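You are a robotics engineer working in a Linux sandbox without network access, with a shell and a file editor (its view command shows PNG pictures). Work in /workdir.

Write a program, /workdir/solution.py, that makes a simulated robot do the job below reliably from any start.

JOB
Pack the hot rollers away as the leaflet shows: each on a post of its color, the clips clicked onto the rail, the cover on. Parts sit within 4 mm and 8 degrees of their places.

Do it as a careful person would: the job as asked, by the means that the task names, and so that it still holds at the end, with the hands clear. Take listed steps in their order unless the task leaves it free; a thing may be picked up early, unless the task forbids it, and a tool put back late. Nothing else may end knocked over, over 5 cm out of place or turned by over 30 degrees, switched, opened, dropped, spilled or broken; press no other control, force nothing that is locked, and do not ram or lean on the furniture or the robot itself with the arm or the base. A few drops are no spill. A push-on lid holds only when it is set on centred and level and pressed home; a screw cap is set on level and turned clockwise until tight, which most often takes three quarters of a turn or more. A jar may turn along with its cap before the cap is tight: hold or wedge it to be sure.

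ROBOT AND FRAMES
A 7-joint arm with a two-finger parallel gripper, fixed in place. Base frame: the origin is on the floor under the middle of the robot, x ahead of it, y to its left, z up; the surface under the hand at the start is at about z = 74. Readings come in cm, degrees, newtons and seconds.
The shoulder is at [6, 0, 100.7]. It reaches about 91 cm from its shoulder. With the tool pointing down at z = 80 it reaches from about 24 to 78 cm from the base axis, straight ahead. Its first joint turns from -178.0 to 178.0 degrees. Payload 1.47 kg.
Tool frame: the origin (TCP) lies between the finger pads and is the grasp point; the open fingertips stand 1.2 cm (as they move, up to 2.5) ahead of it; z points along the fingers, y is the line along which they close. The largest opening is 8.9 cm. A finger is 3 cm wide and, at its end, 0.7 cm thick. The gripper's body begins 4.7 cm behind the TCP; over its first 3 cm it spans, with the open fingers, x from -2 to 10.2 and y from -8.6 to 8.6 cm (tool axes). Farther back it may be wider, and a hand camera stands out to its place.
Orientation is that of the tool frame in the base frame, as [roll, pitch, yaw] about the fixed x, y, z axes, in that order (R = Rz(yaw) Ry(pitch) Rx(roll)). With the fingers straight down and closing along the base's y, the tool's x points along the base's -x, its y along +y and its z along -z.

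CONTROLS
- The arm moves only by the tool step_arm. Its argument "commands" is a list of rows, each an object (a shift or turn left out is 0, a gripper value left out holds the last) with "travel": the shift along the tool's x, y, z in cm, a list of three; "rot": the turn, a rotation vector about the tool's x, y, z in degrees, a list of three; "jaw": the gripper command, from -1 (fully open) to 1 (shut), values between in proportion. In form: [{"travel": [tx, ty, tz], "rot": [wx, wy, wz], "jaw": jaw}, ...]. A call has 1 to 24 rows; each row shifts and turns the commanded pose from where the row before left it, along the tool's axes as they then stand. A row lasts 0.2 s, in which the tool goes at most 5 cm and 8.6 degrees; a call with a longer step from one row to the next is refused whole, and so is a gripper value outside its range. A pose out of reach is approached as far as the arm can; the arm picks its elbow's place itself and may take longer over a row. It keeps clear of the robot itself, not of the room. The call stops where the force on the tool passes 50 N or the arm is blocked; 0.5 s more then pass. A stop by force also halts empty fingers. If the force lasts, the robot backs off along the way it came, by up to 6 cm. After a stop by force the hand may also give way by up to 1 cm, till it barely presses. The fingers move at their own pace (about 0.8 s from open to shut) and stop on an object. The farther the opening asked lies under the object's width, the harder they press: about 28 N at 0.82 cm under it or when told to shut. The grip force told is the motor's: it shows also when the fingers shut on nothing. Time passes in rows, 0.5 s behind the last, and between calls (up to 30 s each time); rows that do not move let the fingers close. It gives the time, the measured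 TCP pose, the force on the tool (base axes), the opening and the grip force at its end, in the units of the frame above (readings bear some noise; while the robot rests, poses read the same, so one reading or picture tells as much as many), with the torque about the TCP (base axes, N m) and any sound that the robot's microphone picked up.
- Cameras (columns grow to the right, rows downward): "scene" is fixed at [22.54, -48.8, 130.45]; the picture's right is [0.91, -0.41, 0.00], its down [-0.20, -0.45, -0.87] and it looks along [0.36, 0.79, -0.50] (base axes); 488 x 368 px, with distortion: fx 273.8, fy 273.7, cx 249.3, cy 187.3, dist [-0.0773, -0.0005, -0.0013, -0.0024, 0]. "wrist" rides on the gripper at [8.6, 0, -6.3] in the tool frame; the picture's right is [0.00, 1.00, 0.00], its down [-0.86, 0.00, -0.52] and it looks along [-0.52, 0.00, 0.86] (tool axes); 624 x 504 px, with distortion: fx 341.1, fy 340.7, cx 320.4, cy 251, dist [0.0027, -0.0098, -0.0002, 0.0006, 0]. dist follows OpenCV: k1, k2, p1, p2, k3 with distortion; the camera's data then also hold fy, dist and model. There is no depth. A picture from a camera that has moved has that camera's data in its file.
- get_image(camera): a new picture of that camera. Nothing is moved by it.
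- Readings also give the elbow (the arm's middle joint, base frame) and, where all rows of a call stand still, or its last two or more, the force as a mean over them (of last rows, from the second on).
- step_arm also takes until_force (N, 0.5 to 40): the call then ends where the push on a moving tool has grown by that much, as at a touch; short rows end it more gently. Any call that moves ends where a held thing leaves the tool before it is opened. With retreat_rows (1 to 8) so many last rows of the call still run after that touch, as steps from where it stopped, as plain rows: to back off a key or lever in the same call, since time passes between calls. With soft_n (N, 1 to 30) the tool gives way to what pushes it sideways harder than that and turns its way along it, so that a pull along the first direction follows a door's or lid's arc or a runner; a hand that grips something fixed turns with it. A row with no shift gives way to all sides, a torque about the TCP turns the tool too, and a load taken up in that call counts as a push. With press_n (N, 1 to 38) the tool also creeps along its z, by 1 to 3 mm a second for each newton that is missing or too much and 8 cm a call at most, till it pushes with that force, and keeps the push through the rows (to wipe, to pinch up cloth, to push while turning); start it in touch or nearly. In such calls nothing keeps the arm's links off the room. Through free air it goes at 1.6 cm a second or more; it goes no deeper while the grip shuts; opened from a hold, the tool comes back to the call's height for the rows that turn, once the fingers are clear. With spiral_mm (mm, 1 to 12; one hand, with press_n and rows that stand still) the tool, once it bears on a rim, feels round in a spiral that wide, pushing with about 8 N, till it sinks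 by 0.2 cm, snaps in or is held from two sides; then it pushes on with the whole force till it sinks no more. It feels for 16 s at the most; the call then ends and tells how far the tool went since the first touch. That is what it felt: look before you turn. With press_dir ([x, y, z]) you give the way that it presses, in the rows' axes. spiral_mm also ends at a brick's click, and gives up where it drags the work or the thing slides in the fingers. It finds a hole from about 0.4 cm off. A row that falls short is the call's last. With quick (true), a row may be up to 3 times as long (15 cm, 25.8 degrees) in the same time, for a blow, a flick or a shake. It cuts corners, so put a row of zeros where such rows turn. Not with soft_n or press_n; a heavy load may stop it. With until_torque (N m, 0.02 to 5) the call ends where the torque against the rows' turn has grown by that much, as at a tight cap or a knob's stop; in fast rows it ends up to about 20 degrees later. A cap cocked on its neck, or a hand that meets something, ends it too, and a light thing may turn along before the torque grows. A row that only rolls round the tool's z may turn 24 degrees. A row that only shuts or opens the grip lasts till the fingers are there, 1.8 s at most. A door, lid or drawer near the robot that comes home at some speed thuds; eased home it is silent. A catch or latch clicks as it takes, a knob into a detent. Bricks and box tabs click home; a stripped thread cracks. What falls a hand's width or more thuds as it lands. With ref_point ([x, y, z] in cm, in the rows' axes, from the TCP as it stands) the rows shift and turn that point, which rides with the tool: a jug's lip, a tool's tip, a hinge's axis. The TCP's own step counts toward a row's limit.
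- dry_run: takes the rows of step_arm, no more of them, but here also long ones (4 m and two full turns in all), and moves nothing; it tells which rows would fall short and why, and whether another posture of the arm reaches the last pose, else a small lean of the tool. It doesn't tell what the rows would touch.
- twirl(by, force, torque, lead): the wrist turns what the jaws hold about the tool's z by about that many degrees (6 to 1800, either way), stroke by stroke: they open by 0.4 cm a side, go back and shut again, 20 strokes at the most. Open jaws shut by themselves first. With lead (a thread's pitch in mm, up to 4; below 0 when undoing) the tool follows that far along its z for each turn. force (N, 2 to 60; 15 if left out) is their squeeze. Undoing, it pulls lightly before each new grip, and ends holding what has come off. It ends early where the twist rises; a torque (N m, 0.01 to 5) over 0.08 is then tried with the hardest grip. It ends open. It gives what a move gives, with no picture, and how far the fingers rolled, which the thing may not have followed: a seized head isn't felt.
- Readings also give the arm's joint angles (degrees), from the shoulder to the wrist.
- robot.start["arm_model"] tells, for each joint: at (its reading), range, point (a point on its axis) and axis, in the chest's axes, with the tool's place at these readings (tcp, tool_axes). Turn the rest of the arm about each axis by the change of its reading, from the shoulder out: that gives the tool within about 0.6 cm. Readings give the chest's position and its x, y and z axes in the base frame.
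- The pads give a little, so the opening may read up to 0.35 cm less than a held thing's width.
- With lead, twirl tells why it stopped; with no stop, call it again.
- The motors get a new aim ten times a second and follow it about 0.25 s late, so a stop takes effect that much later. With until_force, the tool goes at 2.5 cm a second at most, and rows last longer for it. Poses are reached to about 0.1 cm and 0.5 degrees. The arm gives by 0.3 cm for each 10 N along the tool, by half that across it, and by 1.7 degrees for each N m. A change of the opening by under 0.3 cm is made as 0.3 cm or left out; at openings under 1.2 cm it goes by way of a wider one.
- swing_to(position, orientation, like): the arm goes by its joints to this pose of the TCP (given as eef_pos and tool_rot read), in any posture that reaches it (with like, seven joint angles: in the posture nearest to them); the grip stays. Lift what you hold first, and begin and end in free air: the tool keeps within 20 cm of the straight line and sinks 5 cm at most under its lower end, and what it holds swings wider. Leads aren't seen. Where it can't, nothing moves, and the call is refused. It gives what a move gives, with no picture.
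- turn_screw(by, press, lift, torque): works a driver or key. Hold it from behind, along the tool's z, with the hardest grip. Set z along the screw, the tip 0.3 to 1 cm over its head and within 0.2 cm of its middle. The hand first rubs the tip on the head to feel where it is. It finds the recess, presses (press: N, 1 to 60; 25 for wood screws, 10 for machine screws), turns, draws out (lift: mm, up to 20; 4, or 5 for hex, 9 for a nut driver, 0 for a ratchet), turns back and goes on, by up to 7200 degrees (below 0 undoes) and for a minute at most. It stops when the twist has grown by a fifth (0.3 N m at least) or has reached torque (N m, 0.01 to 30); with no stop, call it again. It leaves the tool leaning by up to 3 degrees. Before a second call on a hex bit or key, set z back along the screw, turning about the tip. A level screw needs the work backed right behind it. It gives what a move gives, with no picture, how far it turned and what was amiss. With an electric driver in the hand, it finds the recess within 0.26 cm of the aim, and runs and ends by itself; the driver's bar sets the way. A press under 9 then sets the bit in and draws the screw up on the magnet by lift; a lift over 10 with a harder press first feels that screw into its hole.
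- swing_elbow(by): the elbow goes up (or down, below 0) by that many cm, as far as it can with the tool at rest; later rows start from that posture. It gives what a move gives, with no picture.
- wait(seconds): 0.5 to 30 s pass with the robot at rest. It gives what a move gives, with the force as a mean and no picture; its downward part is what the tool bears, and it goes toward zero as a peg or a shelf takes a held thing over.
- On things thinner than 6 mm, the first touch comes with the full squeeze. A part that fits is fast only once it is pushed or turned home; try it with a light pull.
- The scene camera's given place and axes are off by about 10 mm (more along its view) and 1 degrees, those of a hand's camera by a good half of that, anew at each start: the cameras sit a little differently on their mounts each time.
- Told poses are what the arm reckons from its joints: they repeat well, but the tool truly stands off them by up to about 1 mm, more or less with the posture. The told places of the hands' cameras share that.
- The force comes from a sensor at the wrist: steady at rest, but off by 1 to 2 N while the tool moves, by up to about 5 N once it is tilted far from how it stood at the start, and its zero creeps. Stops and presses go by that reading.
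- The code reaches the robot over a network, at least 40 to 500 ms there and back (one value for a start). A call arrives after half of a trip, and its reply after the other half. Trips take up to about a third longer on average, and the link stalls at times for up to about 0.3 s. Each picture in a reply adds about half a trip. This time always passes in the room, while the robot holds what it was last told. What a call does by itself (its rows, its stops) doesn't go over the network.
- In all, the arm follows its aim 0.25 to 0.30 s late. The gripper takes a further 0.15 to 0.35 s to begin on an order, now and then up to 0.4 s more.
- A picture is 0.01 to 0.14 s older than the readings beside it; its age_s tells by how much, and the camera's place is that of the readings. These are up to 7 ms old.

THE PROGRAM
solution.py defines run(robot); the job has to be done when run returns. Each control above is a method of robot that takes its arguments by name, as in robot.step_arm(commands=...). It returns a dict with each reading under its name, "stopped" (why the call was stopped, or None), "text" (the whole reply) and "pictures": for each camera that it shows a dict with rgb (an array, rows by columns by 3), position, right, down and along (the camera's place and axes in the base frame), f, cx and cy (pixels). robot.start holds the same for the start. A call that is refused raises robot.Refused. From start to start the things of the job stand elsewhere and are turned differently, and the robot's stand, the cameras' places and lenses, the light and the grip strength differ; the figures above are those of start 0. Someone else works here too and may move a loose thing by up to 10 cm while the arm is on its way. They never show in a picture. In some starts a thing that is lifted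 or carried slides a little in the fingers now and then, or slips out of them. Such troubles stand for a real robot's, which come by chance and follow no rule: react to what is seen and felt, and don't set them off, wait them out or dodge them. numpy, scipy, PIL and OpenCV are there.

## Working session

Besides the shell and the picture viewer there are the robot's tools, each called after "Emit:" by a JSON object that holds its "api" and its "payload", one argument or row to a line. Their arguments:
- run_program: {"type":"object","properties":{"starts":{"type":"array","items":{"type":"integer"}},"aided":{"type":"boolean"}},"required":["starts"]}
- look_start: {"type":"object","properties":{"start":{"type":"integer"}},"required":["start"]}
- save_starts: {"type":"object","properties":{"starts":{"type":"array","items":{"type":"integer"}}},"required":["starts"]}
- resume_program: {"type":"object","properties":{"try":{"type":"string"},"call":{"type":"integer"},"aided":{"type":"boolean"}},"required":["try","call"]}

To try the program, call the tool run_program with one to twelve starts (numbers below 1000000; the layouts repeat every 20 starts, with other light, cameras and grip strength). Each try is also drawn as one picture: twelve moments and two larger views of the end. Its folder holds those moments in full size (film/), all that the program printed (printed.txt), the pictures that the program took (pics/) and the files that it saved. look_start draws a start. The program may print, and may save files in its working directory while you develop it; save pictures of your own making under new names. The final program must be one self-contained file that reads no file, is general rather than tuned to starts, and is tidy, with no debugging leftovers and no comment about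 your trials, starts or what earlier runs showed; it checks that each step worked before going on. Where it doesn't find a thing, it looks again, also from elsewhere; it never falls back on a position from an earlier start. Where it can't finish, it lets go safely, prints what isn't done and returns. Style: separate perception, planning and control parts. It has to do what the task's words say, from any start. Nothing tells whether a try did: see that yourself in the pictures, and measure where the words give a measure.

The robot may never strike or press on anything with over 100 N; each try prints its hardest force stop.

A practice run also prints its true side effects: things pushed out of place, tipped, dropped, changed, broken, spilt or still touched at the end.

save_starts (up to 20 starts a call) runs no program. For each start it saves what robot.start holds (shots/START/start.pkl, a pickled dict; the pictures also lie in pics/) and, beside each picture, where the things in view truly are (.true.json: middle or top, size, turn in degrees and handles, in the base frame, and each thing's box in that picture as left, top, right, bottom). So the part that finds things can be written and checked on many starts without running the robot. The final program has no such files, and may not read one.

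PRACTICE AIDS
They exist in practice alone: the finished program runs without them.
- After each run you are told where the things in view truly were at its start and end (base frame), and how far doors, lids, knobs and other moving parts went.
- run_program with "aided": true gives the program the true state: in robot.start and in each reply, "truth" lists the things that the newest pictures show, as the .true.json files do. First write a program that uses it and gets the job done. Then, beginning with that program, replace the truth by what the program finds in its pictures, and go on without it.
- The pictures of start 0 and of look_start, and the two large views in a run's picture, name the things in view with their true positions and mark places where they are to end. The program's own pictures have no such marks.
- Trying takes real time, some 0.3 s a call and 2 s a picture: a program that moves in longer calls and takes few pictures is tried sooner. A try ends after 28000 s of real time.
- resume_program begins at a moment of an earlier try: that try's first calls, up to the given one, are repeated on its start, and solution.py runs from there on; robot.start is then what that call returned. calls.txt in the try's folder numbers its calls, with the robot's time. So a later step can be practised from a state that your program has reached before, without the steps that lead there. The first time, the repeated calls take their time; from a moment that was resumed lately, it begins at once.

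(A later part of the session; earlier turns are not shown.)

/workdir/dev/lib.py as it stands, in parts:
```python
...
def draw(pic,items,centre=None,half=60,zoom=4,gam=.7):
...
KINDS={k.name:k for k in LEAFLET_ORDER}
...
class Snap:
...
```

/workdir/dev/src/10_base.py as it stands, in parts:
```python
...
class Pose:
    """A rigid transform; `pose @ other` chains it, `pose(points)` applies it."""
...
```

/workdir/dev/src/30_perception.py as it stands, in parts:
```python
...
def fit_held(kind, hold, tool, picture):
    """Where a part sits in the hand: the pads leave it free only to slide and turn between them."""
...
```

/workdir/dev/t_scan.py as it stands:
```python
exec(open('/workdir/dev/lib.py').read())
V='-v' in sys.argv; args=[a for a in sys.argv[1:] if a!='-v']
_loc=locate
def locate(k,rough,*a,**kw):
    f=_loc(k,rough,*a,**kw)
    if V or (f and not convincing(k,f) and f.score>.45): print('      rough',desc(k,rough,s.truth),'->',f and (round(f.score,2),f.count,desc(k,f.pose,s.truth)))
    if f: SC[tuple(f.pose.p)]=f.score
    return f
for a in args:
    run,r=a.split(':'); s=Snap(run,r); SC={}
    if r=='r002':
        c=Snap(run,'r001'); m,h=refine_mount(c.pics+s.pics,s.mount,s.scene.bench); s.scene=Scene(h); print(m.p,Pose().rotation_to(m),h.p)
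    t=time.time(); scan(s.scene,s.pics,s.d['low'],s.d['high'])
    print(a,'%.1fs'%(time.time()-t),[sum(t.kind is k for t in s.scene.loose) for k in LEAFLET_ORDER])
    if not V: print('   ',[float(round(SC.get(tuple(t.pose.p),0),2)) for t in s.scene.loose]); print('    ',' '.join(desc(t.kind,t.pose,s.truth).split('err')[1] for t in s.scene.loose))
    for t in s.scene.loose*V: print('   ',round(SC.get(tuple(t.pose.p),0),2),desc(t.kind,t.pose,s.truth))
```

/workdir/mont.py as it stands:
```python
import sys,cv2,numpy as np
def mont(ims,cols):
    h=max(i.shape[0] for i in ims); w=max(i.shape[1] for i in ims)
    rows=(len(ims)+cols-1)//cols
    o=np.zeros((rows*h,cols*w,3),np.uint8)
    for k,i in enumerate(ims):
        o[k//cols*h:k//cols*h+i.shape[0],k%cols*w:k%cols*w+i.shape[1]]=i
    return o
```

View /workdir/runs/010_start17/film.png

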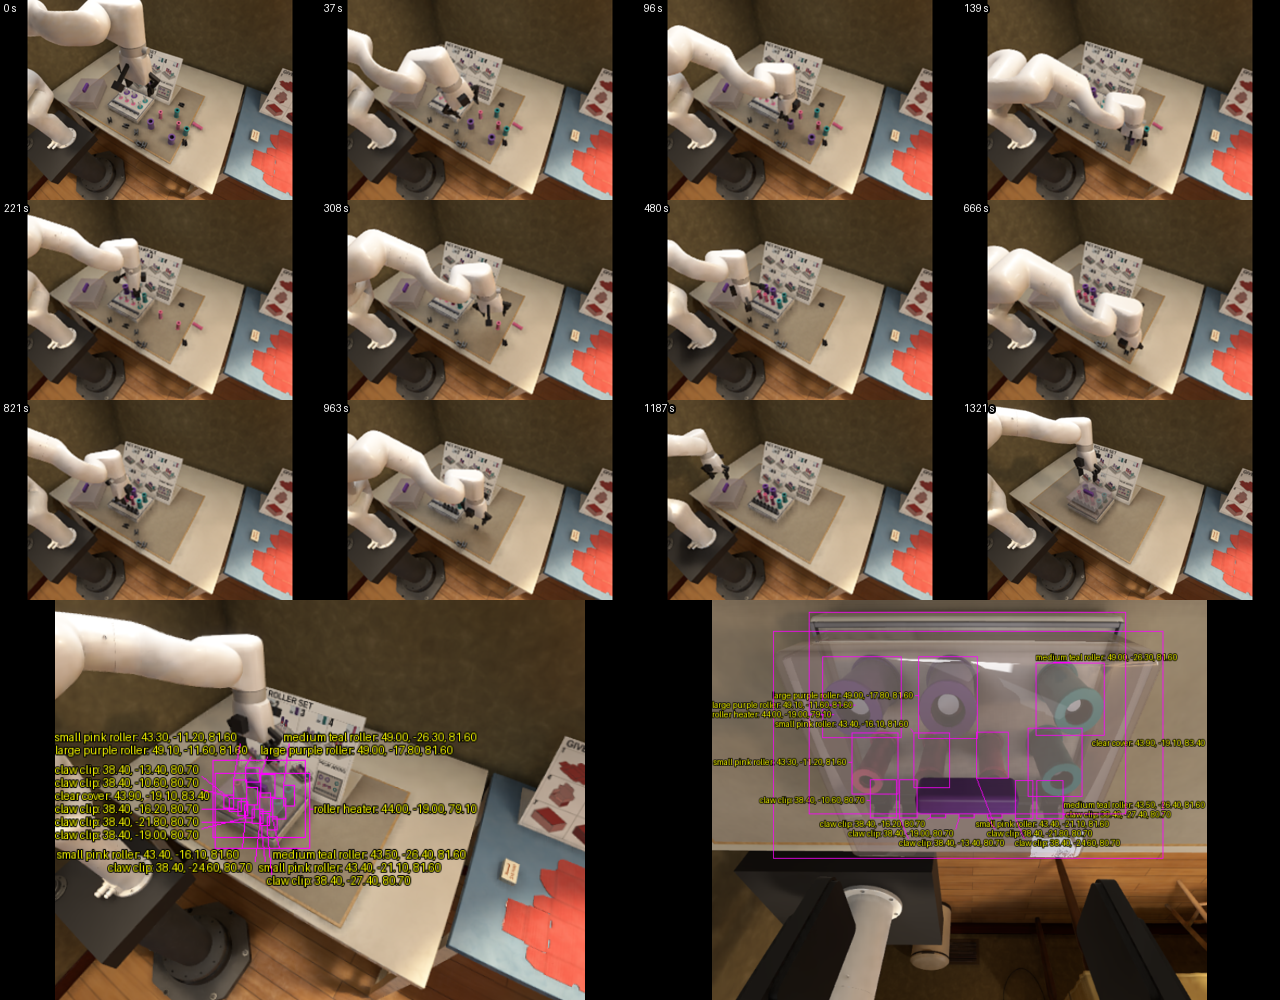

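```bash
cd /workdir
ls runs/010_start2 runs/010_start2/d | head -20; tail -5 runs/010_start2/log.txt; cat runs/010_start2/printed.txt;  wc runs/010_start17/log.txt; grep -v '  locate' runs/010_start17/log.txt | sed -n 20,110p | cut -c1-190
```

```text
runs/010_start2:
d
log.txt
pics
printed.txt
solution.py

runs/010_start2/d:
p001.pkl
p002.pkl
p003.pkl
p004.pkl
p005.pkl
p006.pkl
p007.pkl
p008.pkl
p009.pkl
p010.pkl
p011.pkl
p012.pkl
[585 1030s]         locate ('0.69 n438', 'clip [ 46.98 -56.14  75.81] tilt93 err[-0.12  0.06  0.01] T90') 27.6s
[585 1030s]         locate ('0.69 n438', 'clip [ 46.98 -56.14  75.81] tilt93 err[-0.12  0.06  0.01] T90') 27.7s
[585 1030s]         locate ('0.69 n438', 'clip [ 46.98 -56.14  75.81] tilt93 err[-0.12  0.06  0.01] T90') 27.1s
[585 1030s]         locate ('0.69 n438', 'clip [ 46.98 -56.14  75.81] tilt93 err[-0.12  0.06  0.01] T90') 28.1s
[585 1030s]         locate ('0.69 n438', 'clip [ 46.98 -56.14  75.81] tilt93 err[-0.12  0.06  0.01] T90') 27.4s
pink roller: the fingers met something on the way down; looking again
pink roller: the fingers met something on the way down; looking again
clip: a move was refused: it found no way there; nothing moved; looking again
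clip: a move was refused: it found no way there; nothing moved; looking again
clip: the fingers closed to 0.0 cm; looking again
  702 11711 65776 runs/010_start17/log.txt
[41 64s]       new clip [ 29.81 -25.72  75.86] tilt90 err[ 0.11 -0.02  0.06] T90
[49 91s] r003 scan 1.9s loose [2, 2, 3, 7, 1] gone []
[49 91s] inspect True purple [ 36.96 -38.54  78.04] tilt0 err[ 0.06 -0.04  0.04] T0
[49 91s] r004 transfer 0.4s ('aim', 0, 'w', 3.62, 'lean', 0, 'tilt', 0, 'open', 5.62, array([ -51.,   10.,    0.,  118.,   -0.,   51., -141.]))
[49 91s] r005 pick [ 36.97 -38.55  81.07]
[51 96s]     step_arm  [ 36.97 -38.49  88.56] F [ 0.3 -0.3  0.1] w 5.59  
[53 100s]     step_arm 6 [ 36.97 -38.52  81.  ] F [ 0.3 -0.3 -0.1] w 5.59  
[54 102s]     step_arm  [ 36.98 -38.53  81.03] F [ 0.3 -0.3  0. ] w 3.59  
[58 106s] r006 held p22 0.63 n66 moved [-0.19 -0.    0.07] [-0.11  2.55  0.04] purple [ 49.21 -17.96  89.02] tilt3 err[ 0.11 -0.16 -0.08] T0 0.0s
[58 106s]   heater p22 0.99 n187 [ 44.17 -19.    74.94] -89.94
[58 106s] insert seat 0 shift [0. 0. 0.] target [ 48.94 -17.5   84.72] tilt 0
[60 112s]     step_arm 6 [ 48.94 -17.64  85.56] F [ 2.2 -4.3  3.5] w 3.59  
[61 115s]     step_arm 6 [ 48.95 -17.66  84.7 ] F [ 2.9 -4.1 -0.1] w 3.59 stopped in row 13: the force on the tool changed by as much  
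[62 116s]     step_arm  [ 48.94 -17.66  84.67] F [ 0.3 -0.6  0.1] w 4.22  
[64 119s] r007 seated True 0 0.74 n68 [-0.1  -0.06  0.04] purple [ 49.1  -17.79  81.64] tilt0 err[-0.    0.01  0.04] T0
[64 119s] insert -> True
[65 121s]     step_arm  [ 48.93 -17.3   92.24] F [ 0.1 -0.3 -0.1] w 8.88  
[71 130s] r008 scan 2.2s loose [1, 2, 3, 7, 1] gone []
[71 130s] inspect True purple [ 34.61 -52.94  78.05] tilt0 err[ 0.11 -0.04  0.05] T0
[71 130s] r009 transfer 0.3s ('aim', 0, 'w', 3.62, 'lean', 0, 'tilt', 0, 'open', 5.62, array([-62.,  29.,   0.,  91.,  -0.,  60., 103.]))
[71 130s] r010 pick [ 34.6  -52.93  81.07]
[73 135s]     step_arm  [ 34.58 -52.89  88.56] F [ 0.4 -0.6  0.2] w 5.59  
[75 139s]     step_arm 6 [ 34.61 -52.92  81.06] F [ 0.3 -0.4  0.1] w 5.59  
[76 141s]     step_arm  [ 34.6  -52.93  81.05] F [ 0.4 -0.5  0.1] w 3.63  
[80 146s] r011 held p28 0.76 n67 moved [-0.09 -0.05  0.14] [-0.51  1.31  0.02] purple [ 49.16 -11.56  88.98] tilt1 err[ 0.16  0.04 -0.12] T0 0.0s
[80 146s]   heater p28 0.97 n117 [ 44.13 -18.98  74.94] -90.0
[80 146s] insert seat 1 shift [0. 0. 0.] target [ 48.91 -11.69  84.8 ] tilt 0
[82 151s]     step_arm 6 [ 48.98 -11.65  85.39] F [ 0.1  1.5 -0.2] w 3.63  
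[83 154s]     step_arm 6 [ 48.98 -11.65  84.68] F [0.4 0.6 0.3] w 3.63 stopped in row 11: the force on the tool changed by as much  
[84 155s]     step_arm  [ 48.96 -11.8   84.7 ] F [ 0.6 -0.6  0.1] w 4.25  
[86 157s] r012 seated True 1 0.74 n67 [ 0.14 -0.02 -0.  ] purple [ 49.06 -11.58  81.64] tilt0 err[-0.04  0.02  0.04] T0
[86 157s] insert -> True
[87 159s]     step_arm  [ 48.91 -11.69  92.32] F [ 0.3 -0.5  0. ] w 8.88  
[93 167s] r013 scan 1.9s loose [0, 2, 3, 7, 1] gone []
[93 167s] inspect True teal r [ 50.99 -47.83  78.05] tilt0 err[ 0.09 -0.03  0.05] T0
[93 167s] r014 transfer 0.4s ('aim', 0, 'w', 2.92, 'lean', 0, 'tilt', 0, 'open', 4.92, array([-47.,  42.,   0.,  71.,   0.,  67.,  13.]))
[93 167s] r015 pick [ 50.98 -47.83  81.12]
[95 173s]     step_arm  [ 50.92 -47.81  88.59] F [ 0.2 -0.4 -0.1] w 4.88  
[97 177s]     step_arm 6 [ 51.03 -47.82  81.21] F [ 0.3 -0.4  0.4] w 4.88  
[98 178s]     step_arm  [ 51.   -47.8   81.14] F [ 0.3 -0.3  0.2] w 2.89  
[101 182s] r016 held p34 0.68 n66 moved [-0.14  0.    0.17] [-0.56  2.03 -0.  ] teal r [ 48.9  -26.27  88.93] tilt2 err[ 0.    0.03 -0.07] T0 0.0s
[101 182s]   heater p34 0.95 n94 [ 44.19 -19.03  74.94] -90.07
[103 183s] r017 held p35 0.72 n67 moved [ 0.02  0.01 -0.04] [ 0.03 -0.07 -0.01] teal r [ 49.06 -26.47  89.12] tilt0 err[-0.04  0.03 -0.08] T2 0.0s
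[103 183s]   heater p35 0.98 n93 [ 44.19 -19.03  74.93] -90.0
[103 183s] insert seat 0 shift [0. 0. 0.] target [ 49.24 -26.61  84.83] tilt 2
[105 188s]     step_arm 6 [ 49.16 -26.52  85.39] F [-1.7  1.7  0.5] w 2.89  
[106 190s]     step_arm 6 [ 49.16 -26.5   84.75] F [-1.7  2.   1.1] w 2.89 stopped in row 10: the force on the tool changed by as much  
[107 192s]     step_arm  [ 49.28 -26.54  84.75] F [ 0.2 -0.3  0. ] w 3.48  
[109 194s] r018 seated True 0 0.76 n68 [ 0.01  0.07 -0.04] teal r [ 49.09 -26.44  81.64] tilt0 err[ 0.09 -0.14  0.04] T0
[109 194s] insert -> True
[110 196s]     step_arm  [ 49.22 -26.66  92.34] F [ 0.2 -0.2 -0.1] w 8.88  
[116 206s] r019 scan 1.4s loose [0, 1, 3, 7, 1] gone []
[116 206s] inspect True teal r [ 42.77 -57.55  78.05] tilt1 err[ 0.07 -0.05  0.05] T0
[116 206s] r020 transfer 0.3s ('aim', 0, 'w', 2.92, 'lean', 0, 'tilt', 1, 'open', 4.92, array([ -57.,   49.,    0.,   59.,   -0.,   72., -162.]))
[116 206s] r021 pick [ 42.75 -57.52  81.12]
[118 210s]     step_arm  [ 42.68 -57.56  88.6 ] F [ 0.2 -0.3 -0.1] w 4.88  
[120 214s]     step_arm 6 [ 42.76 -57.55  81.08] F [ 0.3 -0.4 -0.1] w 4.88  
[121 216s]     step_arm  [ 42.77 -57.55  81.12] F [ 0.3 -0.5  0. ] w 2.92  
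[125 221s] r022 held p41 0.67 n68 moved [-0.14 -0.03  0.15] [-0.71  2.49  0.08] teal r [ 43.78 -26.53  89.03] tilt2 err[ 0.18 -0.23 -0.07] T1 0.0s
[125 221s]   heater p41 0.95 n141 [ 44.16 -19.05  74.93] -89.92
[125 221s] insert seat 1 shift [0. 0. 0.] target [ 43.59 -26.18  84.85] tilt 0
[127 226s]     step_arm 6 [ 43.63 -26.25  85.59] F [ 2.1 -3.8  0. ] w 2.92  
[128 230s]     step_arm 6 [ 43.63 -26.29  84.74] F [ 1.8 -3.2  0.1] w 2.92 stopped in row 14: the force on the tool changed by as much  
[129 232s]     step_arm  [ 43.62 -26.27  84.73] F [ 0.1 -0.4 -0.3] w 3.51  
[131 234s] r023 seated True 1 0.70 n71 [-0.13 -0.05 -0.  ] teal r [ 43.67 -26.45  81.64] tilt0 err[ 0.07 -0.05  0.04] T0
[131 234s] insert -> True
[132 236s]     step_arm  [ 43.55 -25.96  92.42] F [ 0.2 -0.5 -0.3] w 8.88  
[138 244s] r024 scan 1.6s loose [0, 0, 3, 7, 1] gone []
[138 244s] inspect True pink r [ 45.21 -40.02  78.04] tilt0 err[ 0.11 -0.02  0.04] T0
[138 244s] r025 transfer 0.3s ('aim', 0, 'w', 2.28, 'lean', 0, 'tilt', 0, 'open', 4.279999999999999, array([-46.,  21.,   0., 103.,   0.,  56.,  89.]))
[138 244s] r026 pick [ 45.19 -40.02  81.14]
[140 249s]     step_arm  [ 45.18 -40.02  88.62] F [ 0.3 -0.5 -0.4] w 4.25  
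[142 253s]     step_arm 6 [ 45.21 -40.01  81.16] F [ 0.5 -0.6 -0.1] w 4.25  
[143 254s]     step_arm  [ 45.19 -39.99  81.14] F [ 0.3 -0.5 -0.2] w 2.29  
[147 259s] r027 held p47 0.66 n70 moved [-0.21 -0.06  0.27] [-0.5   2.91  0.07] pink r [ 43.65 -21.11  88.89] tilt3 err[ 0.25  0.19 -0.21] T0 0.0s
[147 259s]   heater p47 0.96 n121 [ 44.12 -19.02  74.94] -89.94
[149 260s] r028 held p48 0.66 n70 moved [-0.07  0.    0.03] [0.01 0.25 0.05] pink r [ 43.43 -21.15  89.13] tilt0 err[ 0.23  0.25 -0.27] T3 0.0s
[149 260s]   heater p48 0.96 n125 [ 44.12 -19.01  74.94] -89.92
[149 260s] insert seat 0 shift [0. 0. 0.] target [ 43.16 -21.56  85.01] tilt 3
[151 263s]     step_arm 6 [ 43.2  -21.54  89.06] F [ 0.3 -0.4 -0.3] w 2.26 stopped in row 10: the force on the tool changed by as much  
[152 265s] insert -> False
[154 266s] r029 held p49 0.68 n68 moved [-0.1  -0.02 -0.01] [-0.41 -2.31  0.02] pink r [ 43.46 -21.06  89.19] tilt2 err[ 0.26  0.24 -0.21] T6 0.0s
[154 266s]   heater p49 0.95 n133 [ 44.14 -19.01  74.94] -89.95
[154 266s] insert seat 0 shift [0. 0. 0.] target [ 43.16 -21.51  85.02] tilt 3
[156 270s]     step_arm 6 [ 43.22 -21.44  87.51] F [2.7 1.1 0.3] w 2.26 stopped in row 14: the force on the tool changed by as much  
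[157 272s] insert -> False
[159 273s] r030 held p50 0.65 n70 moved [-0.13  0.03  0.02] [ 0.27 -2.29  0.06] pink r [ 43.45 -21.08  89.05] tilt2 err[ 0.35  0.32 -0.35] T6 0.0s
[159 273s]   heater p50 0.97 n125 [ 44.12 -19.03  74.94] -89.99
[159 273s] insert seat 0 shift [0.4 0.  0. ] target [ 43.19 -21.54  85.06] tilt 1
[161 276s]     step_arm 6 [ 43.13 -21.94  89.44] F [ 0.  -0.4  0.6] w 2.26 stopped in row 9: the force on the tool changed by as much a 
[162 278s] insert -> False
```

```bash
cd /workdir
for r in 009_start10 009_start12 009_start17; do tail -2 runs/$r/log.txt | cut -c1-150; done; grep -v '  locate' runs/010_start17/log.txt | sed -n '111,$p' | grep -vE "step_arm  |scan .*gone \[\]|inspect True|pick \[" | cut -c1-175 | head -150
```

```text
[54 100s]         locate ('0.77 n539', 'clip [38.19 40.58 75.79] tilt89 err[-0.01  0.18 -0.01] T90') 22.1s
[54 100s]         locate ('0.77 n539', 'clip [38.19 40.58 75.79] tilt89 err[-0.01  0.18 -0.01] T90') 22.6s
[59 107s]         locate ('0.72 n351', 'clip [39.08 11.24 75.67] tilt90 err[-0.12  0.14 -0.13] T90') 18.4s
[59 107s]         locate ('0.72 n351', 'clip [39.08 11.24 75.67] tilt90 err[-0.12  0.14 -0.13] T90') 18.6s
[55 99s]         locate ('0.70 n558', 'clip [ 25.41 -41.62  75.74] tilt89 err[ 0.11 -0.02 -0.06] T90') 22.6s
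[55 99s]         locate ('0.70 n558', 'clip [ 25.41 -41.62  75.74] tilt89 err[ 0.11 -0.02 -0.06] T90') 23.0s
[164 279s] r031 held p51 0.64 n69 moved [-0.02 -0.04 -0.  ] [ 0.19 -0.22  0.03] pink r [ 43.34 -21.17  89.11] tilt0 err[ 0.24  0.33 -0.29] T3 0.0s
[164 279s]   heater p51 0.95 n118 [ 44.12 -19.02  74.94] -89.95
[164 279s] insert seat 0 shift [0.2  0.35 0.  ] target [ 43.15 -21.52  85.06] tilt 2
[166 282s]     step_arm 6 [ 43.55 -21.69  89.38] F [ 0.  -0.1  0. ] w 2.26 stopped in row 9: the force on the tool changed by as much a 
[167 284s] insert -> False
[169 285s] r032 held p52 0.64 n70 moved [-0.03  0.02  0.  ] [ 0.1  -0.04 -0.01] pink r [ 43.38 -21.19  89.08] tilt0 err[ 0.28  0.31 -0.32] T3 0.0s
[169 285s]   heater p52 0.96 n116 [ 44.13 -19.03  74.94] -89.98
[169 285s] insert seat 0 shift [-0.2   0.35  0.  ] target [ 43.17 -21.57  85.06] tilt 2
[171 288s]     step_arm 6 [ 43.51 -21.38  89.16] F [ 0.  -0.5  0. ] w 2.26 stopped in row 10: the force on the tool changed by as much  
[172 290s] insert -> False
[174 291s] r033 held p53 0.64 n70 moved [-0.   -0.01  0.04] [0.09 0.45 0.03] pink r [ 43.44 -21.24  89.12] tilt0 err[ 0.34  0.36 -0.38] T4 0.0s
[174 291s]   heater p53 0.96 n118 [ 44.13 -19.02  74.94] -90.0
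[174 291s] insert seat 0 shift [-0.4  0.   0. ] target [ 43.15 -21.58  85.1 ] tilt 2
[176 296s]     step_arm 6 [ 43.31 -21.18  86.  ] F [ 1.2 -1.5  3.2] w 2.26  
[177 300s]     step_arm 6 [ 43.33 -21.15  84.76] F [ 4.  -2.3 -0.7] w 2.26 stopped in row 18: the force on the tool changed by as much  
[180 304s] r034 seated True 0 0.73 n72 [ 0.04 -0.02 -0.08] pink r [ 43.47 -21.22  81.64] tilt0 err[ 0.07 -0.12  0.04] T0
[180 304s] insert -> True
[187 314s] r036 transfer 0.3s ('aim', 0, 'w', 2.28, 'lean', 0, 'tilt', 0, 'open', 4.279999999999999, array([-54.,  39.,   0.,  75.,   0.,  66.,   6.]))
[191 322s]     step_arm 6 [ 43.8  -52.27  81.11] F [ 0.1 -0.5 -0.2] w 4.25  
[196 330s] r038 held p59 0.73 n69 moved [-0.2   0.01  0.23] [-0.07  2.79  0.05] pink r [ 43.27 -16.21  88.91] tilt3 err[-0.23  0.09 -0.19] T0 0.0s
[196 330s]   heater p59 0.94 n157 [ 44.12 -19.02  74.93] -89.91
[198 332s] r039 held p60 0.72 n68 moved [-0.08 -0.    0.06] [-0.28  1.15  0.05] pink r [ 43.39 -16.17  89.06] tilt1 err[-0.21  0.13 -0.24] T3 0.0s
[198 332s]   heater p60 0.94 n156 [ 44.14 -19.02  74.93] -89.91
[198 332s] insert seat 1 shift [0. 0. 0.] target [ 43.92 -16.49  85.  ] tilt 3
[200 336s]     step_arm 6 [ 43.89 -16.51  87.89] F [-0.3 -0.3 -0.2] w 2.26 stopped in row 12: the force on the tool changed by as much  
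[201 337s] insert -> False
[203 338s] r040 held p61 0.72 n69 moved [-0.11  0.    0.  ] [ 0.09 -2.68 -0.02] pink r [ 43.32 -16.25  89.11] tilt3 err[-0.28  0.15 -0.29] T7 0.0s
[203 338s]   heater p61 0.94 n155 [ 44.12 -19.03  74.93] -89.87
[203 338s] insert seat 1 shift [0. 0. 0.] target [ 43.86 -16.47  85.01] tilt 4
[205 343s]     step_arm 6 [ 43.71 -16.42  87.55] F [ 0.2 -0.3 -0.1] w 2.26 stopped in row 13: the force on the tool changed by as much  
[206 344s] insert -> False
[208 345s] r041 held p62 0.70 n68 moved [-0.02 -0.02 -0.  ] [ 0.35 -2.03 -0.03] pink r [ 43.43 -16.3   89.12] tilt2 err[-0.27  0.1  -0.28] T6 0.0s
[208 345s]   heater p62 0.95 n156 [ 44.14 -19.04  74.93] -89.9
[208 345s] insert seat 1 shift [0.4 0.  0. ] target [ 43.8  -16.42  85.03] tilt 1
[210 349s]     step_arm 6 [ 43.81 -16.69  89.34] F [ 0.1 -0.7 -0.2] w 2.26 stopped in row 9: the force on the tool changed by as much a 
[211 350s] insert -> False
[213 351s] r042 held p63 0.70 n68 moved [-0.03 -0.01  0.02] [ 0.16 -1.33 -0.  ] pink r [ 43.44 -16.19  89.18] tilt2 err[-0.26  0.21 -0.32] T5 0.0s
[213 351s]   heater p63 0.95 n158 [ 44.14 -19.    74.93] -89.9
[213 351s] insert seat 1 shift [0.2  0.35 0.  ] target [ 43.75 -16.35  85.06] tilt 1
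[215 354s]     step_arm 6 [ 44.14 -16.59  89.43] F [ 0.5 -0.7  0.2] w 2.26 stopped in row 9: the force on the tool changed by as much a 
[216 356s] insert -> False
[218 357s] r043 held p64 0.74 n68 moved [ 0.    0.01 -0.02] [-0.09 -0.31 -0.03] pink r [ 43.49 -16.17  89.17] tilt0 err[-0.21  0.13 -0.33] T4 0.0s
[218 357s]   heater p64 0.95 n160 [ 44.16 -19.04  74.93] -89.86
[218 357s] insert seat 1 shift [-0.2   0.35  0.  ] target [ 43.76 -16.38  85.04] tilt 2
[220 360s]     step_arm 6 [ 44.15 -16.23  89.45] F [ 0.2 -0.5  0.5] w 2.26 stopped in row 9: the force on the tool changed by as much a 
[221 362s] insert -> False
[223 363s] r044 held p65 0.73 n69 moved [ 0.06 -0.03 -0.02] [-0.03 -0.6  -0.05] pink r [ 43.56 -16.23  89.21] tilt1 err[-0.24  0.17 -0.29] T4 0.0s
[223 363s]   heater p65 0.96 n160 [ 44.15 -19.02  74.93] -89.86
[223 363s] insert seat 1 shift [-0.4  0.   0. ] target [ 43.66 -16.34  85.02] tilt 2
[225 366s]     step_arm 6 [ 43.57 -16.    89.25] F [-0.2 -0.9  0.1] w 2.26 stopped in row 9: the force on the tool changed by as much a 
[226 368s] insert -> False
[228 369s] r045 held p66 0.73 n68 moved [-0.05  0.02 -0.01] [ 0.01  0.37 -0.03] pink r [ 43.47 -16.14  89.12] tilt0 err[-0.23  0.16 -0.28] T3 0.0s
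[228 369s]   heater p66 0.96 n160 [ 44.15 -19.01  74.93] -89.89
[228 369s] insert seat 1 shift [-0.2  -0.35  0.  ] target [ 43.72 -16.35  85.  ] tilt 3
[230 374s]     step_arm 6 [ 43.43 -16.13  85.73] F [ 2.3 -3.7  0.8] w 2.26  
[231 378s]     step_arm 6 [ 43.41 -16.12  84.71] F [ 2.  -3.1 -0.8] w 2.26 stopped in row 14: the force on the tool changed by as much  
[234 381s] r046 seated True 1 0.76 n71 [ 0.03  0.05 -0.04] pink r [ 43.48 -16.21  81.64] tilt0 err[ 0.08 -0.11  0.04] T0
[234 381s] insert -> True
[242 395s] r048 transfer 0.3s ('aim', 0, 'w', 2.28, 'lean', 40, 'tilt', 49, 'open', 4.279999999999999, array([-45.,  48.,   0.,  78., -67.,  42., 102.]))
[247 406s]     step_arm 6 [ 52.12 -59.12  77.4 ] F [-0.5  0.4  1.4] w 4.29 stopped in row 16: the force on the tool changed by as much  
[247 406s] LET GO <run_path>.Mishap: the fingers met something on the way down
[257 421s] r051 transfer 0.3s ('aim', 0, 'w', 2.28, 'lean', 40, 'tilt', 50, 'open', 4.279999999999999, array([-45.,  48.,   0.,  79., -68.,  42., 104.]))
[263 436s]     step_arm 6 [ 51.31 -58.95  76.95] F [ 0.5 -0.3  0. ] w 4.29  
[270 446s] r053 held p76 0.75 n71 moved [0.06 0.06 0.01] [-0.51 -0.54  0.65] pink r [ 43.5  -11.18  89.16] tilt1 err[ 0.    0.02 -0.04] T180 0.0s
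[270 446s]   heater p76 0.94 n15 [ 44.16 -19.02  74.94] -89.89
[270 446s]   heater p76 0.21 n90 [ 35.55 -20.43  74.94] -153.57
[276 459s]   heater p79 0.94 n418 [ 44.13 -19.    74.92] -90.0
[278 461s] r054 held p80 0.64 n71 moved [-0.09 -0.07  0.  ] [ 0.91 -0.36 -0.7 ] pink r [ 43.51 -11.11  89.17] tilt1 err[ 0.11 -0.01  0.07] T179 0.0s
[278 461s]   heater p80 0.98 n80 [ 44.08 -19.01  74.95] -90.13
[278 461s] insert seat 2 shift [0. 0. 0.] target [ 41.9  -12.12  84.43] tilt 39
[280 466s]     step_arm 6 [ 41.88 -12.11  85.06] F [ 1.1 -0.6 -0.7] w 2.33  
[281 469s]     step_arm 6 [ 41.84 -12.13  84.45] F [ 0.5 -0.8 -0.3] w 2.33 stopped in row 11: the force on the tool changed by as much  
[284 472s] r055 seated True 2 0.75 n75 [ 0.04 -0.07 -0.07] pink r [ 43.43 -11.21  81.64] tilt0 err[ 0.13 -0.01  0.04] T180
[284 472s] insert -> True
[288 476s] REFUSED swing_to it found no way there; nothing moved
[288 476s] LET GO <run_path>.Mishap: a move was refused: it found no way there; nothing moved
[294 483s] r057 transfer 0.3s ('aim', 1, 'w', 2.2, 'lean', 60, 'tilt', 30, 'open', 4.2, array([ -57.,  -22.,    0.,  160.,   34.,   58., -131.]))
[298 494s]     step_arm 6 [ 27.31 -15.95  77.99] F [ 0.4 -0.9 -0.5] w 4.25  
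[304 504s] r059 held p87 0.56 n185 moved [0.01 0.02 0.04] [-0.21  0.29  1.13] clip [ 27.8  -49.78  84.19] tilt1 err[ 0.1  -0.08 -0.01] T1 0.4s
[304 504s] set down clip [ 27.76 -49.79  76.71] tilt0 err[ 0.06 -0.09 -7.49] T1 target [ 25.64 -49.04  77.73] tilt 60
[305 509s]     step_arm 4 [ 25.69 -49.07  78.34] F [ 0.5 -0.4 -0.2] w 2.29  
[306 512s]     step_arm 4 [ 25.59 -49.08  77.67] F [ 0.3 -0.2  0.5] w 2.29 stopped in row 11: the force on the tool changed by as much  
[316 526s] r061 transfer 0.1s ('aim', 0, 'w', 2.2, 'lean', 0, 'tilt', 0, 'open', 4.2, array([-66.,  21.,   0., 108.,  -0.,  51., -48.]))
[320 538s]     step_arm 6 [ 27.83 -49.84  78.66] F [ 0.1 -0.8 -0.3] w 4.22  
[324 544s] r063 held p92 0.64 n164 moved [-0.25  0.03  0.02] [-0.18  1.18 -0.25] clip [ 38.38 -27.59  86.8 ] tilt1 err[ 0.08 -0.09 -0.  ] T0 0.0s
[324 544s]   heater p92 0.90 n88 [ 44.09 -19.06  74.93] -89.9
[324 544s] insert seat 6 shift [0. 0. 0.] target [ 38.38 -27.18  82.71] tilt 0
[326 548s]     step_arm 6 [ 38.36 -27.31  83.36] F [ 0.7 -0.9 -0.3] w 2.18  
[327 551s]     step_arm 6 [ 38.44 -27.21  82.78] F [0.2 0.1 0.4] w 2.18 stopped in row 10: the force on the tool changed by as much  
[328 553s]     step_arm 12 [ 38.45 -27.22  82.78] F [-0.1  0.5  1.2] w 2.18 stopped in row 7: the force on the tool changed by as much a 
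[329 556s]     step_arm 24 [ 38.41 -27.23  82.67] F [ 0.1 -0.5  1.1] w 2.18 stopped in row 13: the force on the tool changed by as much  {'heard': 'snap'}
[332 560s] r064 seated True 6 0.73 n137 [-0.08  0.05  0.11] clip [ 38.41 -27.47  80.74] tilt0 err[ 0.01 -0.07  0.04] T0
[332 560s] insert -> True
[340 572s] r066 transfer 0.5s ('aim', 2, 'w', np.float64(4.010605237816741), 'lean', 103, 'tilt', 12, 'open', np.float64(6.010605237816741), array([-67.,  50.,   0.,  63.,  13
[344 581s]     step_arm 6 [ 37.39 -59.57  77.35] F [ 0.2 -0.6 -0.3] w 5.99  
[349 588s] r068 held p98 0.74 n184 moved [ 0.08  0.05 -0.03] [ 0.42 -0.91 -0.72] clip [ 41.72 -41.81  83.92] tilt103 err[ 0.12 -0.11  0.02] T103 0.0s
[349 588s] set down clip [ 41.75 -41.77  76.4 ] tilt103 err[ 0.15 -0.07 -7.5 ] T103 target [ 41.69 -41.65  78.45] tilt 0
[350 593s]     step_arm 4 [ 41.74 -41.76  79.03] F [ 0.  -0.6 -0.6] w 3.85  
[351 595s]     step_arm 4 [ 41.69 -41.73  78.44] F [ 0.1 -0.7 -0.5] w 3.85 stopped in row 9: the force on the tool changed by as much a 
[361 611s] r070 transfer 0.2s ('aim', 1, 'w', 2.2, 'lean', 60, 'tilt', 30, 'open', 4.2, array([-39.,  22.,   0., 110., -38.,  54., 113.]))
[366 626s]     step_arm 6 [ 41.86 -40.82  78.01] F [-0.2 -0.5 -0.4] w 4.25  
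[373 636s] r072 held p103 0.57 n185 moved [ 0.12 -0.02  0.07] [0.85 0.49 0.93] clip [ 27.79 -53.86  84.07] tilt1 err[ 0.09 -0.06 -0.03] T0 0.4s
[373 636s] set down clip [ 27.76 -53.79  76.71] tilt0 err[ 0.06  0.01 -7.39] T0 target [ 25.54 -53.81  77.83] tilt 60
[374 641s]     step_arm 4 [ 25.57 -53.8   78.37] F [ 0.5 -0.3 -0.4] w 2.29  
[375 644s]     step_arm 4 [ 25.56 -53.86  77.8 ] F [ 0.5 -0.1  0.2] w 2.29 stopped in row 10: the force on the tool changed by as much  
[386 661s] r074 transfer 0.1s ('aim', 0, 'w', 2.2, 'lean', 0, 'tilt', 1, 'open', 4.2, array([-68.,  27.,   0.,  98.,  -1.,  55., -67.]))
[390 671s]     step_arm 6 [ 27.68 -53.89  78.7 ] F [ 0.4 -0.8 -0.5] w 4.25  
[394 677s] r076 held p108 0.62 n163 moved [-0.05  0.02  0.07] [ 0.15  1.07 -0.23] clip [ 38.41 -24.74  86.71] tilt1 err[ 0.01 -0.04  0.01] T1 0.0s
[394 677s]   heater p108 0.93 n95 [ 44.1  -19.04  74.94] -89.9
[394 677s] insert seat 5 shift [0. 0. 0.] target [ 38.38 -24.56  82.75] tilt 0
[396 681s]     step_arm 6 [ 38.4  -24.64  83.33] F [ 0.5 -0.7 -0.6] w 2.26  
[397 684s]     step_arm 6 [ 38.42 -24.6   82.79] F [ 0.1 -0.4  0.3] w 2.26 stopped in row 10: the force on the tool changed by as much  
[398 686s]     step_arm 12 [ 38.4  -24.56  82.68] F [-0.9  1.2  0.9] w 2.26 stopped in row 7: the force on the tool changed by as much a {'heard': 'snap'}
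[401 689s] r077 seated True 5 0.79 n136 [-0.08  0.04  0.08] clip [ 38.41 -24.65  80.74] tilt0 err[ 0.01 -0.05  0.04] T0
[401 689s] insert -> True
[411 705s] r079 transfer 0.5s ('aim', 2, 'w', 2.2, 'lean', 90, 'tilt', 2, 'open', 4.2, array([-42.,  59.,   0.,  46.,   1.,  73.,  45.]))
[415 715s]     step_arm 6 [ 59.87 -47.01  77.79] F [ 0.5 -0.8 -0.8] w 4.22  
[420 722s] r081 held p114 0.62 n158 moved [-0.06 -0.06  0.05] [-0.42  1.47  0.45] clip [ 41.8  -41.7   83.35] tilt91 err[0.1  0.   0.05] T90 0.0s
[420 722s] set down clip [ 41.75 -41.77  75.84] tilt90 err[ 0.05 -0.07 -7.46] T90 target [ 41.65 -41.87  77.83] tilt 0
[421 726s]     step_arm 4 [ 41.74 -41.9   78.3 ] F [ 0.  -1.2 -0.9] w 2.33  
[422 729s]     step_arm 4 [ 41.74 -41.96  77.84] F [ 0.2 -1.  -0.4] w 2.33 stopped in row 9: the force on the tool changed by as much a 
[432 746s] r083 transfer 0.3s ('aim', 1, 'w', 2.2, 'lean', 60, 'tilt', 31, 'open', 4.2, array([-43.,  15.,   0., 124., -50.,  33.,  97.]))
[437 756s]     step_arm 6 [ 41.96 -40.79  78.13] F [ 0.2 -0.9 -0.9] w 4.22  
[445 767s] r085 held p119 0.60 n185 moved [ 0.03 -0.01  0.18] [ 0.47 -0.05  0.53] clip [ 27.91 -53.88  84.12] tilt0 err[ 0.01 -0.08 -0.08] T1 0.0s
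[445 767s] set down clip [ 27.76 -53.79  76.71] tilt0 err[-0.14  0.01 -7.49] T1 target [ 25.55 -53.    77.82] tilt 60
[446 772s]     step_arm 4 [ 25.41 -53.05  78.44] F [ 0.5 -0.5 -1.2] w 2.29  
[447 774s]     step_arm 4 [ 25.51 -52.97  77.77] F [ 0.7 -0.6 -0.7] w 2.29 stopped in row 11: the force on the tool changed by as much  
[457 789s] r087 transfer 0.1s ('aim', 0, 'w', 2.2, 'lean', 0, 'tilt', 0, 'open', 4.2, array([-68.,  27.,   0.,  98.,  -0.,  55., -49.]))
[461 800s]     step_arm 6 [ 27.76 -53.76  78.66] F [ 0.3 -1.1 -1.1] w 4.14  
[465 806s] r089 held p124 0.61 n163 moved [-0.03  0.02 -0.07] [0.6  0.87 0.17] clip [ 38.42 -21.87  86.86] tilt1 err[ 0.02 -0.07  0.06] T1 0.0s
[465 806s]   heater p124 0.92 n105 [ 44.1  -19.04  74.93] -89.88
[465 806s] insert seat 4 shift [0. 0. 0.] target [ 38.36 -21.79  82.61] tilt 0
[467 810s]     step_arm 6 [ 38.41 -21.75  83.12] F [ 0.2 -0.7 -1.6] w 2.26  
[468 812s]     step_arm 6 [ 38.43 -21.76  82.71] F [ 0.1 -1.  -0.7] w 2.26 stopped in row 8: the force on the tool changed by as much a 
[469 814s]     step_arm 12 [ 38.43 -21.78  82.71] F [-0.3 -0.6  0.1] w 2.26 stopped in row 7: the force on the tool changed by as much a 
[470 818s]     step_arm 24 [ 38.39 -21.77  82.59] F [ 0.4 -1.2 -0.8] w 2.26 stopped in row 14: the force on the tool changed by as much  {'heard': 'snap'}
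[473 821s] r090 seated True 4 0.76 n135 [-0.05  0.03  0.09] clip [ 38.41 -21.85  80.74] tilt0 err[ 0.01 -0.05  0.04] T0
[473 821s] insert -> True
[480 830s] r092 transfer 0.2s ('aim', 1, 'w', 2.2, 'lean', 45, 'tilt', 45, 'open', 4.2, array([-40., -25.,   0., 170., -98.,  25., 126.]))
[486 844s]     step_arm 6 [ 29.44 -24.33  78.  ] F [ 0.5 -0.6 -1.1] w 4.22  
[494 855s] r094 held p130 0.73 n133 moved [-0.04 -0.04  0.09] [ 0.25 -4.7   0.35] clip [ 41.89 -41.8   84.32] tilt4 err[-0.01 -0.1   0.02] T9 0.0s
[496 856s] r095 held p131 0.69 n133 moved [-0.06 -0.02  0.01] [ 0.07 -0.1  -0.  ] clip [ 41.81 -41.75  84.38] tilt9 err[ 0.11 -0.05  0.08] T14 0.0s
[496 856s] set down clip [ 41.75 -41.77  76.83] tilt9 err[ 0.05 -0.07 -7.47] T14 target [ 39.87 -41.72  78.71] tilt 31
[497 861s]     step_arm 4 [ 39.94 -41.77  79.26] F [ 0.5 -0.9 -1.3] w 2.26  
[498 863s]     step_arm 4 [ 39.91 -41.78  78.77] F [ 0.4 -0.3 -0.5] w 2.26 stopped in row 9: the force on the tool changed by as much a 
[507 876s] r097 transfer 0.1s ('aim', 0, 'w', 2.2, 'lean', 0, 'tilt', 0, 'open', 4.2, array([-50.,  21.,   0., 107.,  -0.,  51., -51.]))
[511 886s]     step_arm 6 [ 41.27 -41.78  78.69] F [ 0.4 -0.7 -1.1] w 4.22  
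[516 893s] r099 held p136 0.59 n161 moved [ 0.01  0.01 -0.07] [1.06 0.03 1.08] clip [ 38.41 -19.    86.77] tilt1 err[0.01 0.   0.07] T1 0.4s
[516 893s]   heater p136 0.94 n109 [ 44.11 -19.05  74.93] -89.91
[516 893s] insert seat 3 shift [0. 0. 0.] target [ 38.37 -19.07  82.62] tilt 0
```

```bash
cd /workdir; cat > /tmp/a.py <<'EOF'
exec(open('/workdir/dev/lib.py').read())
ims=[]
for r in ('r006','r016','r027','r029'):
    s=Snap('010_start17',r); k=KINDS[s.d['kind']]; hold=Pose(*s.d['hold']); p=s.pics[0]
    f=fit_held(k,hold,s.tool,p)
    for h in (hold,f.pose):
        ims.append(draw(p,[(k.mark,s.tool@h,False)],(s.tool@hold).p+1*Z,half=110,zoom=2))
cv2.imwrite('/workdir/v/a.png',mont(ims,4))
EOF
python /tmp/a.py
```

```text
(no output)
```

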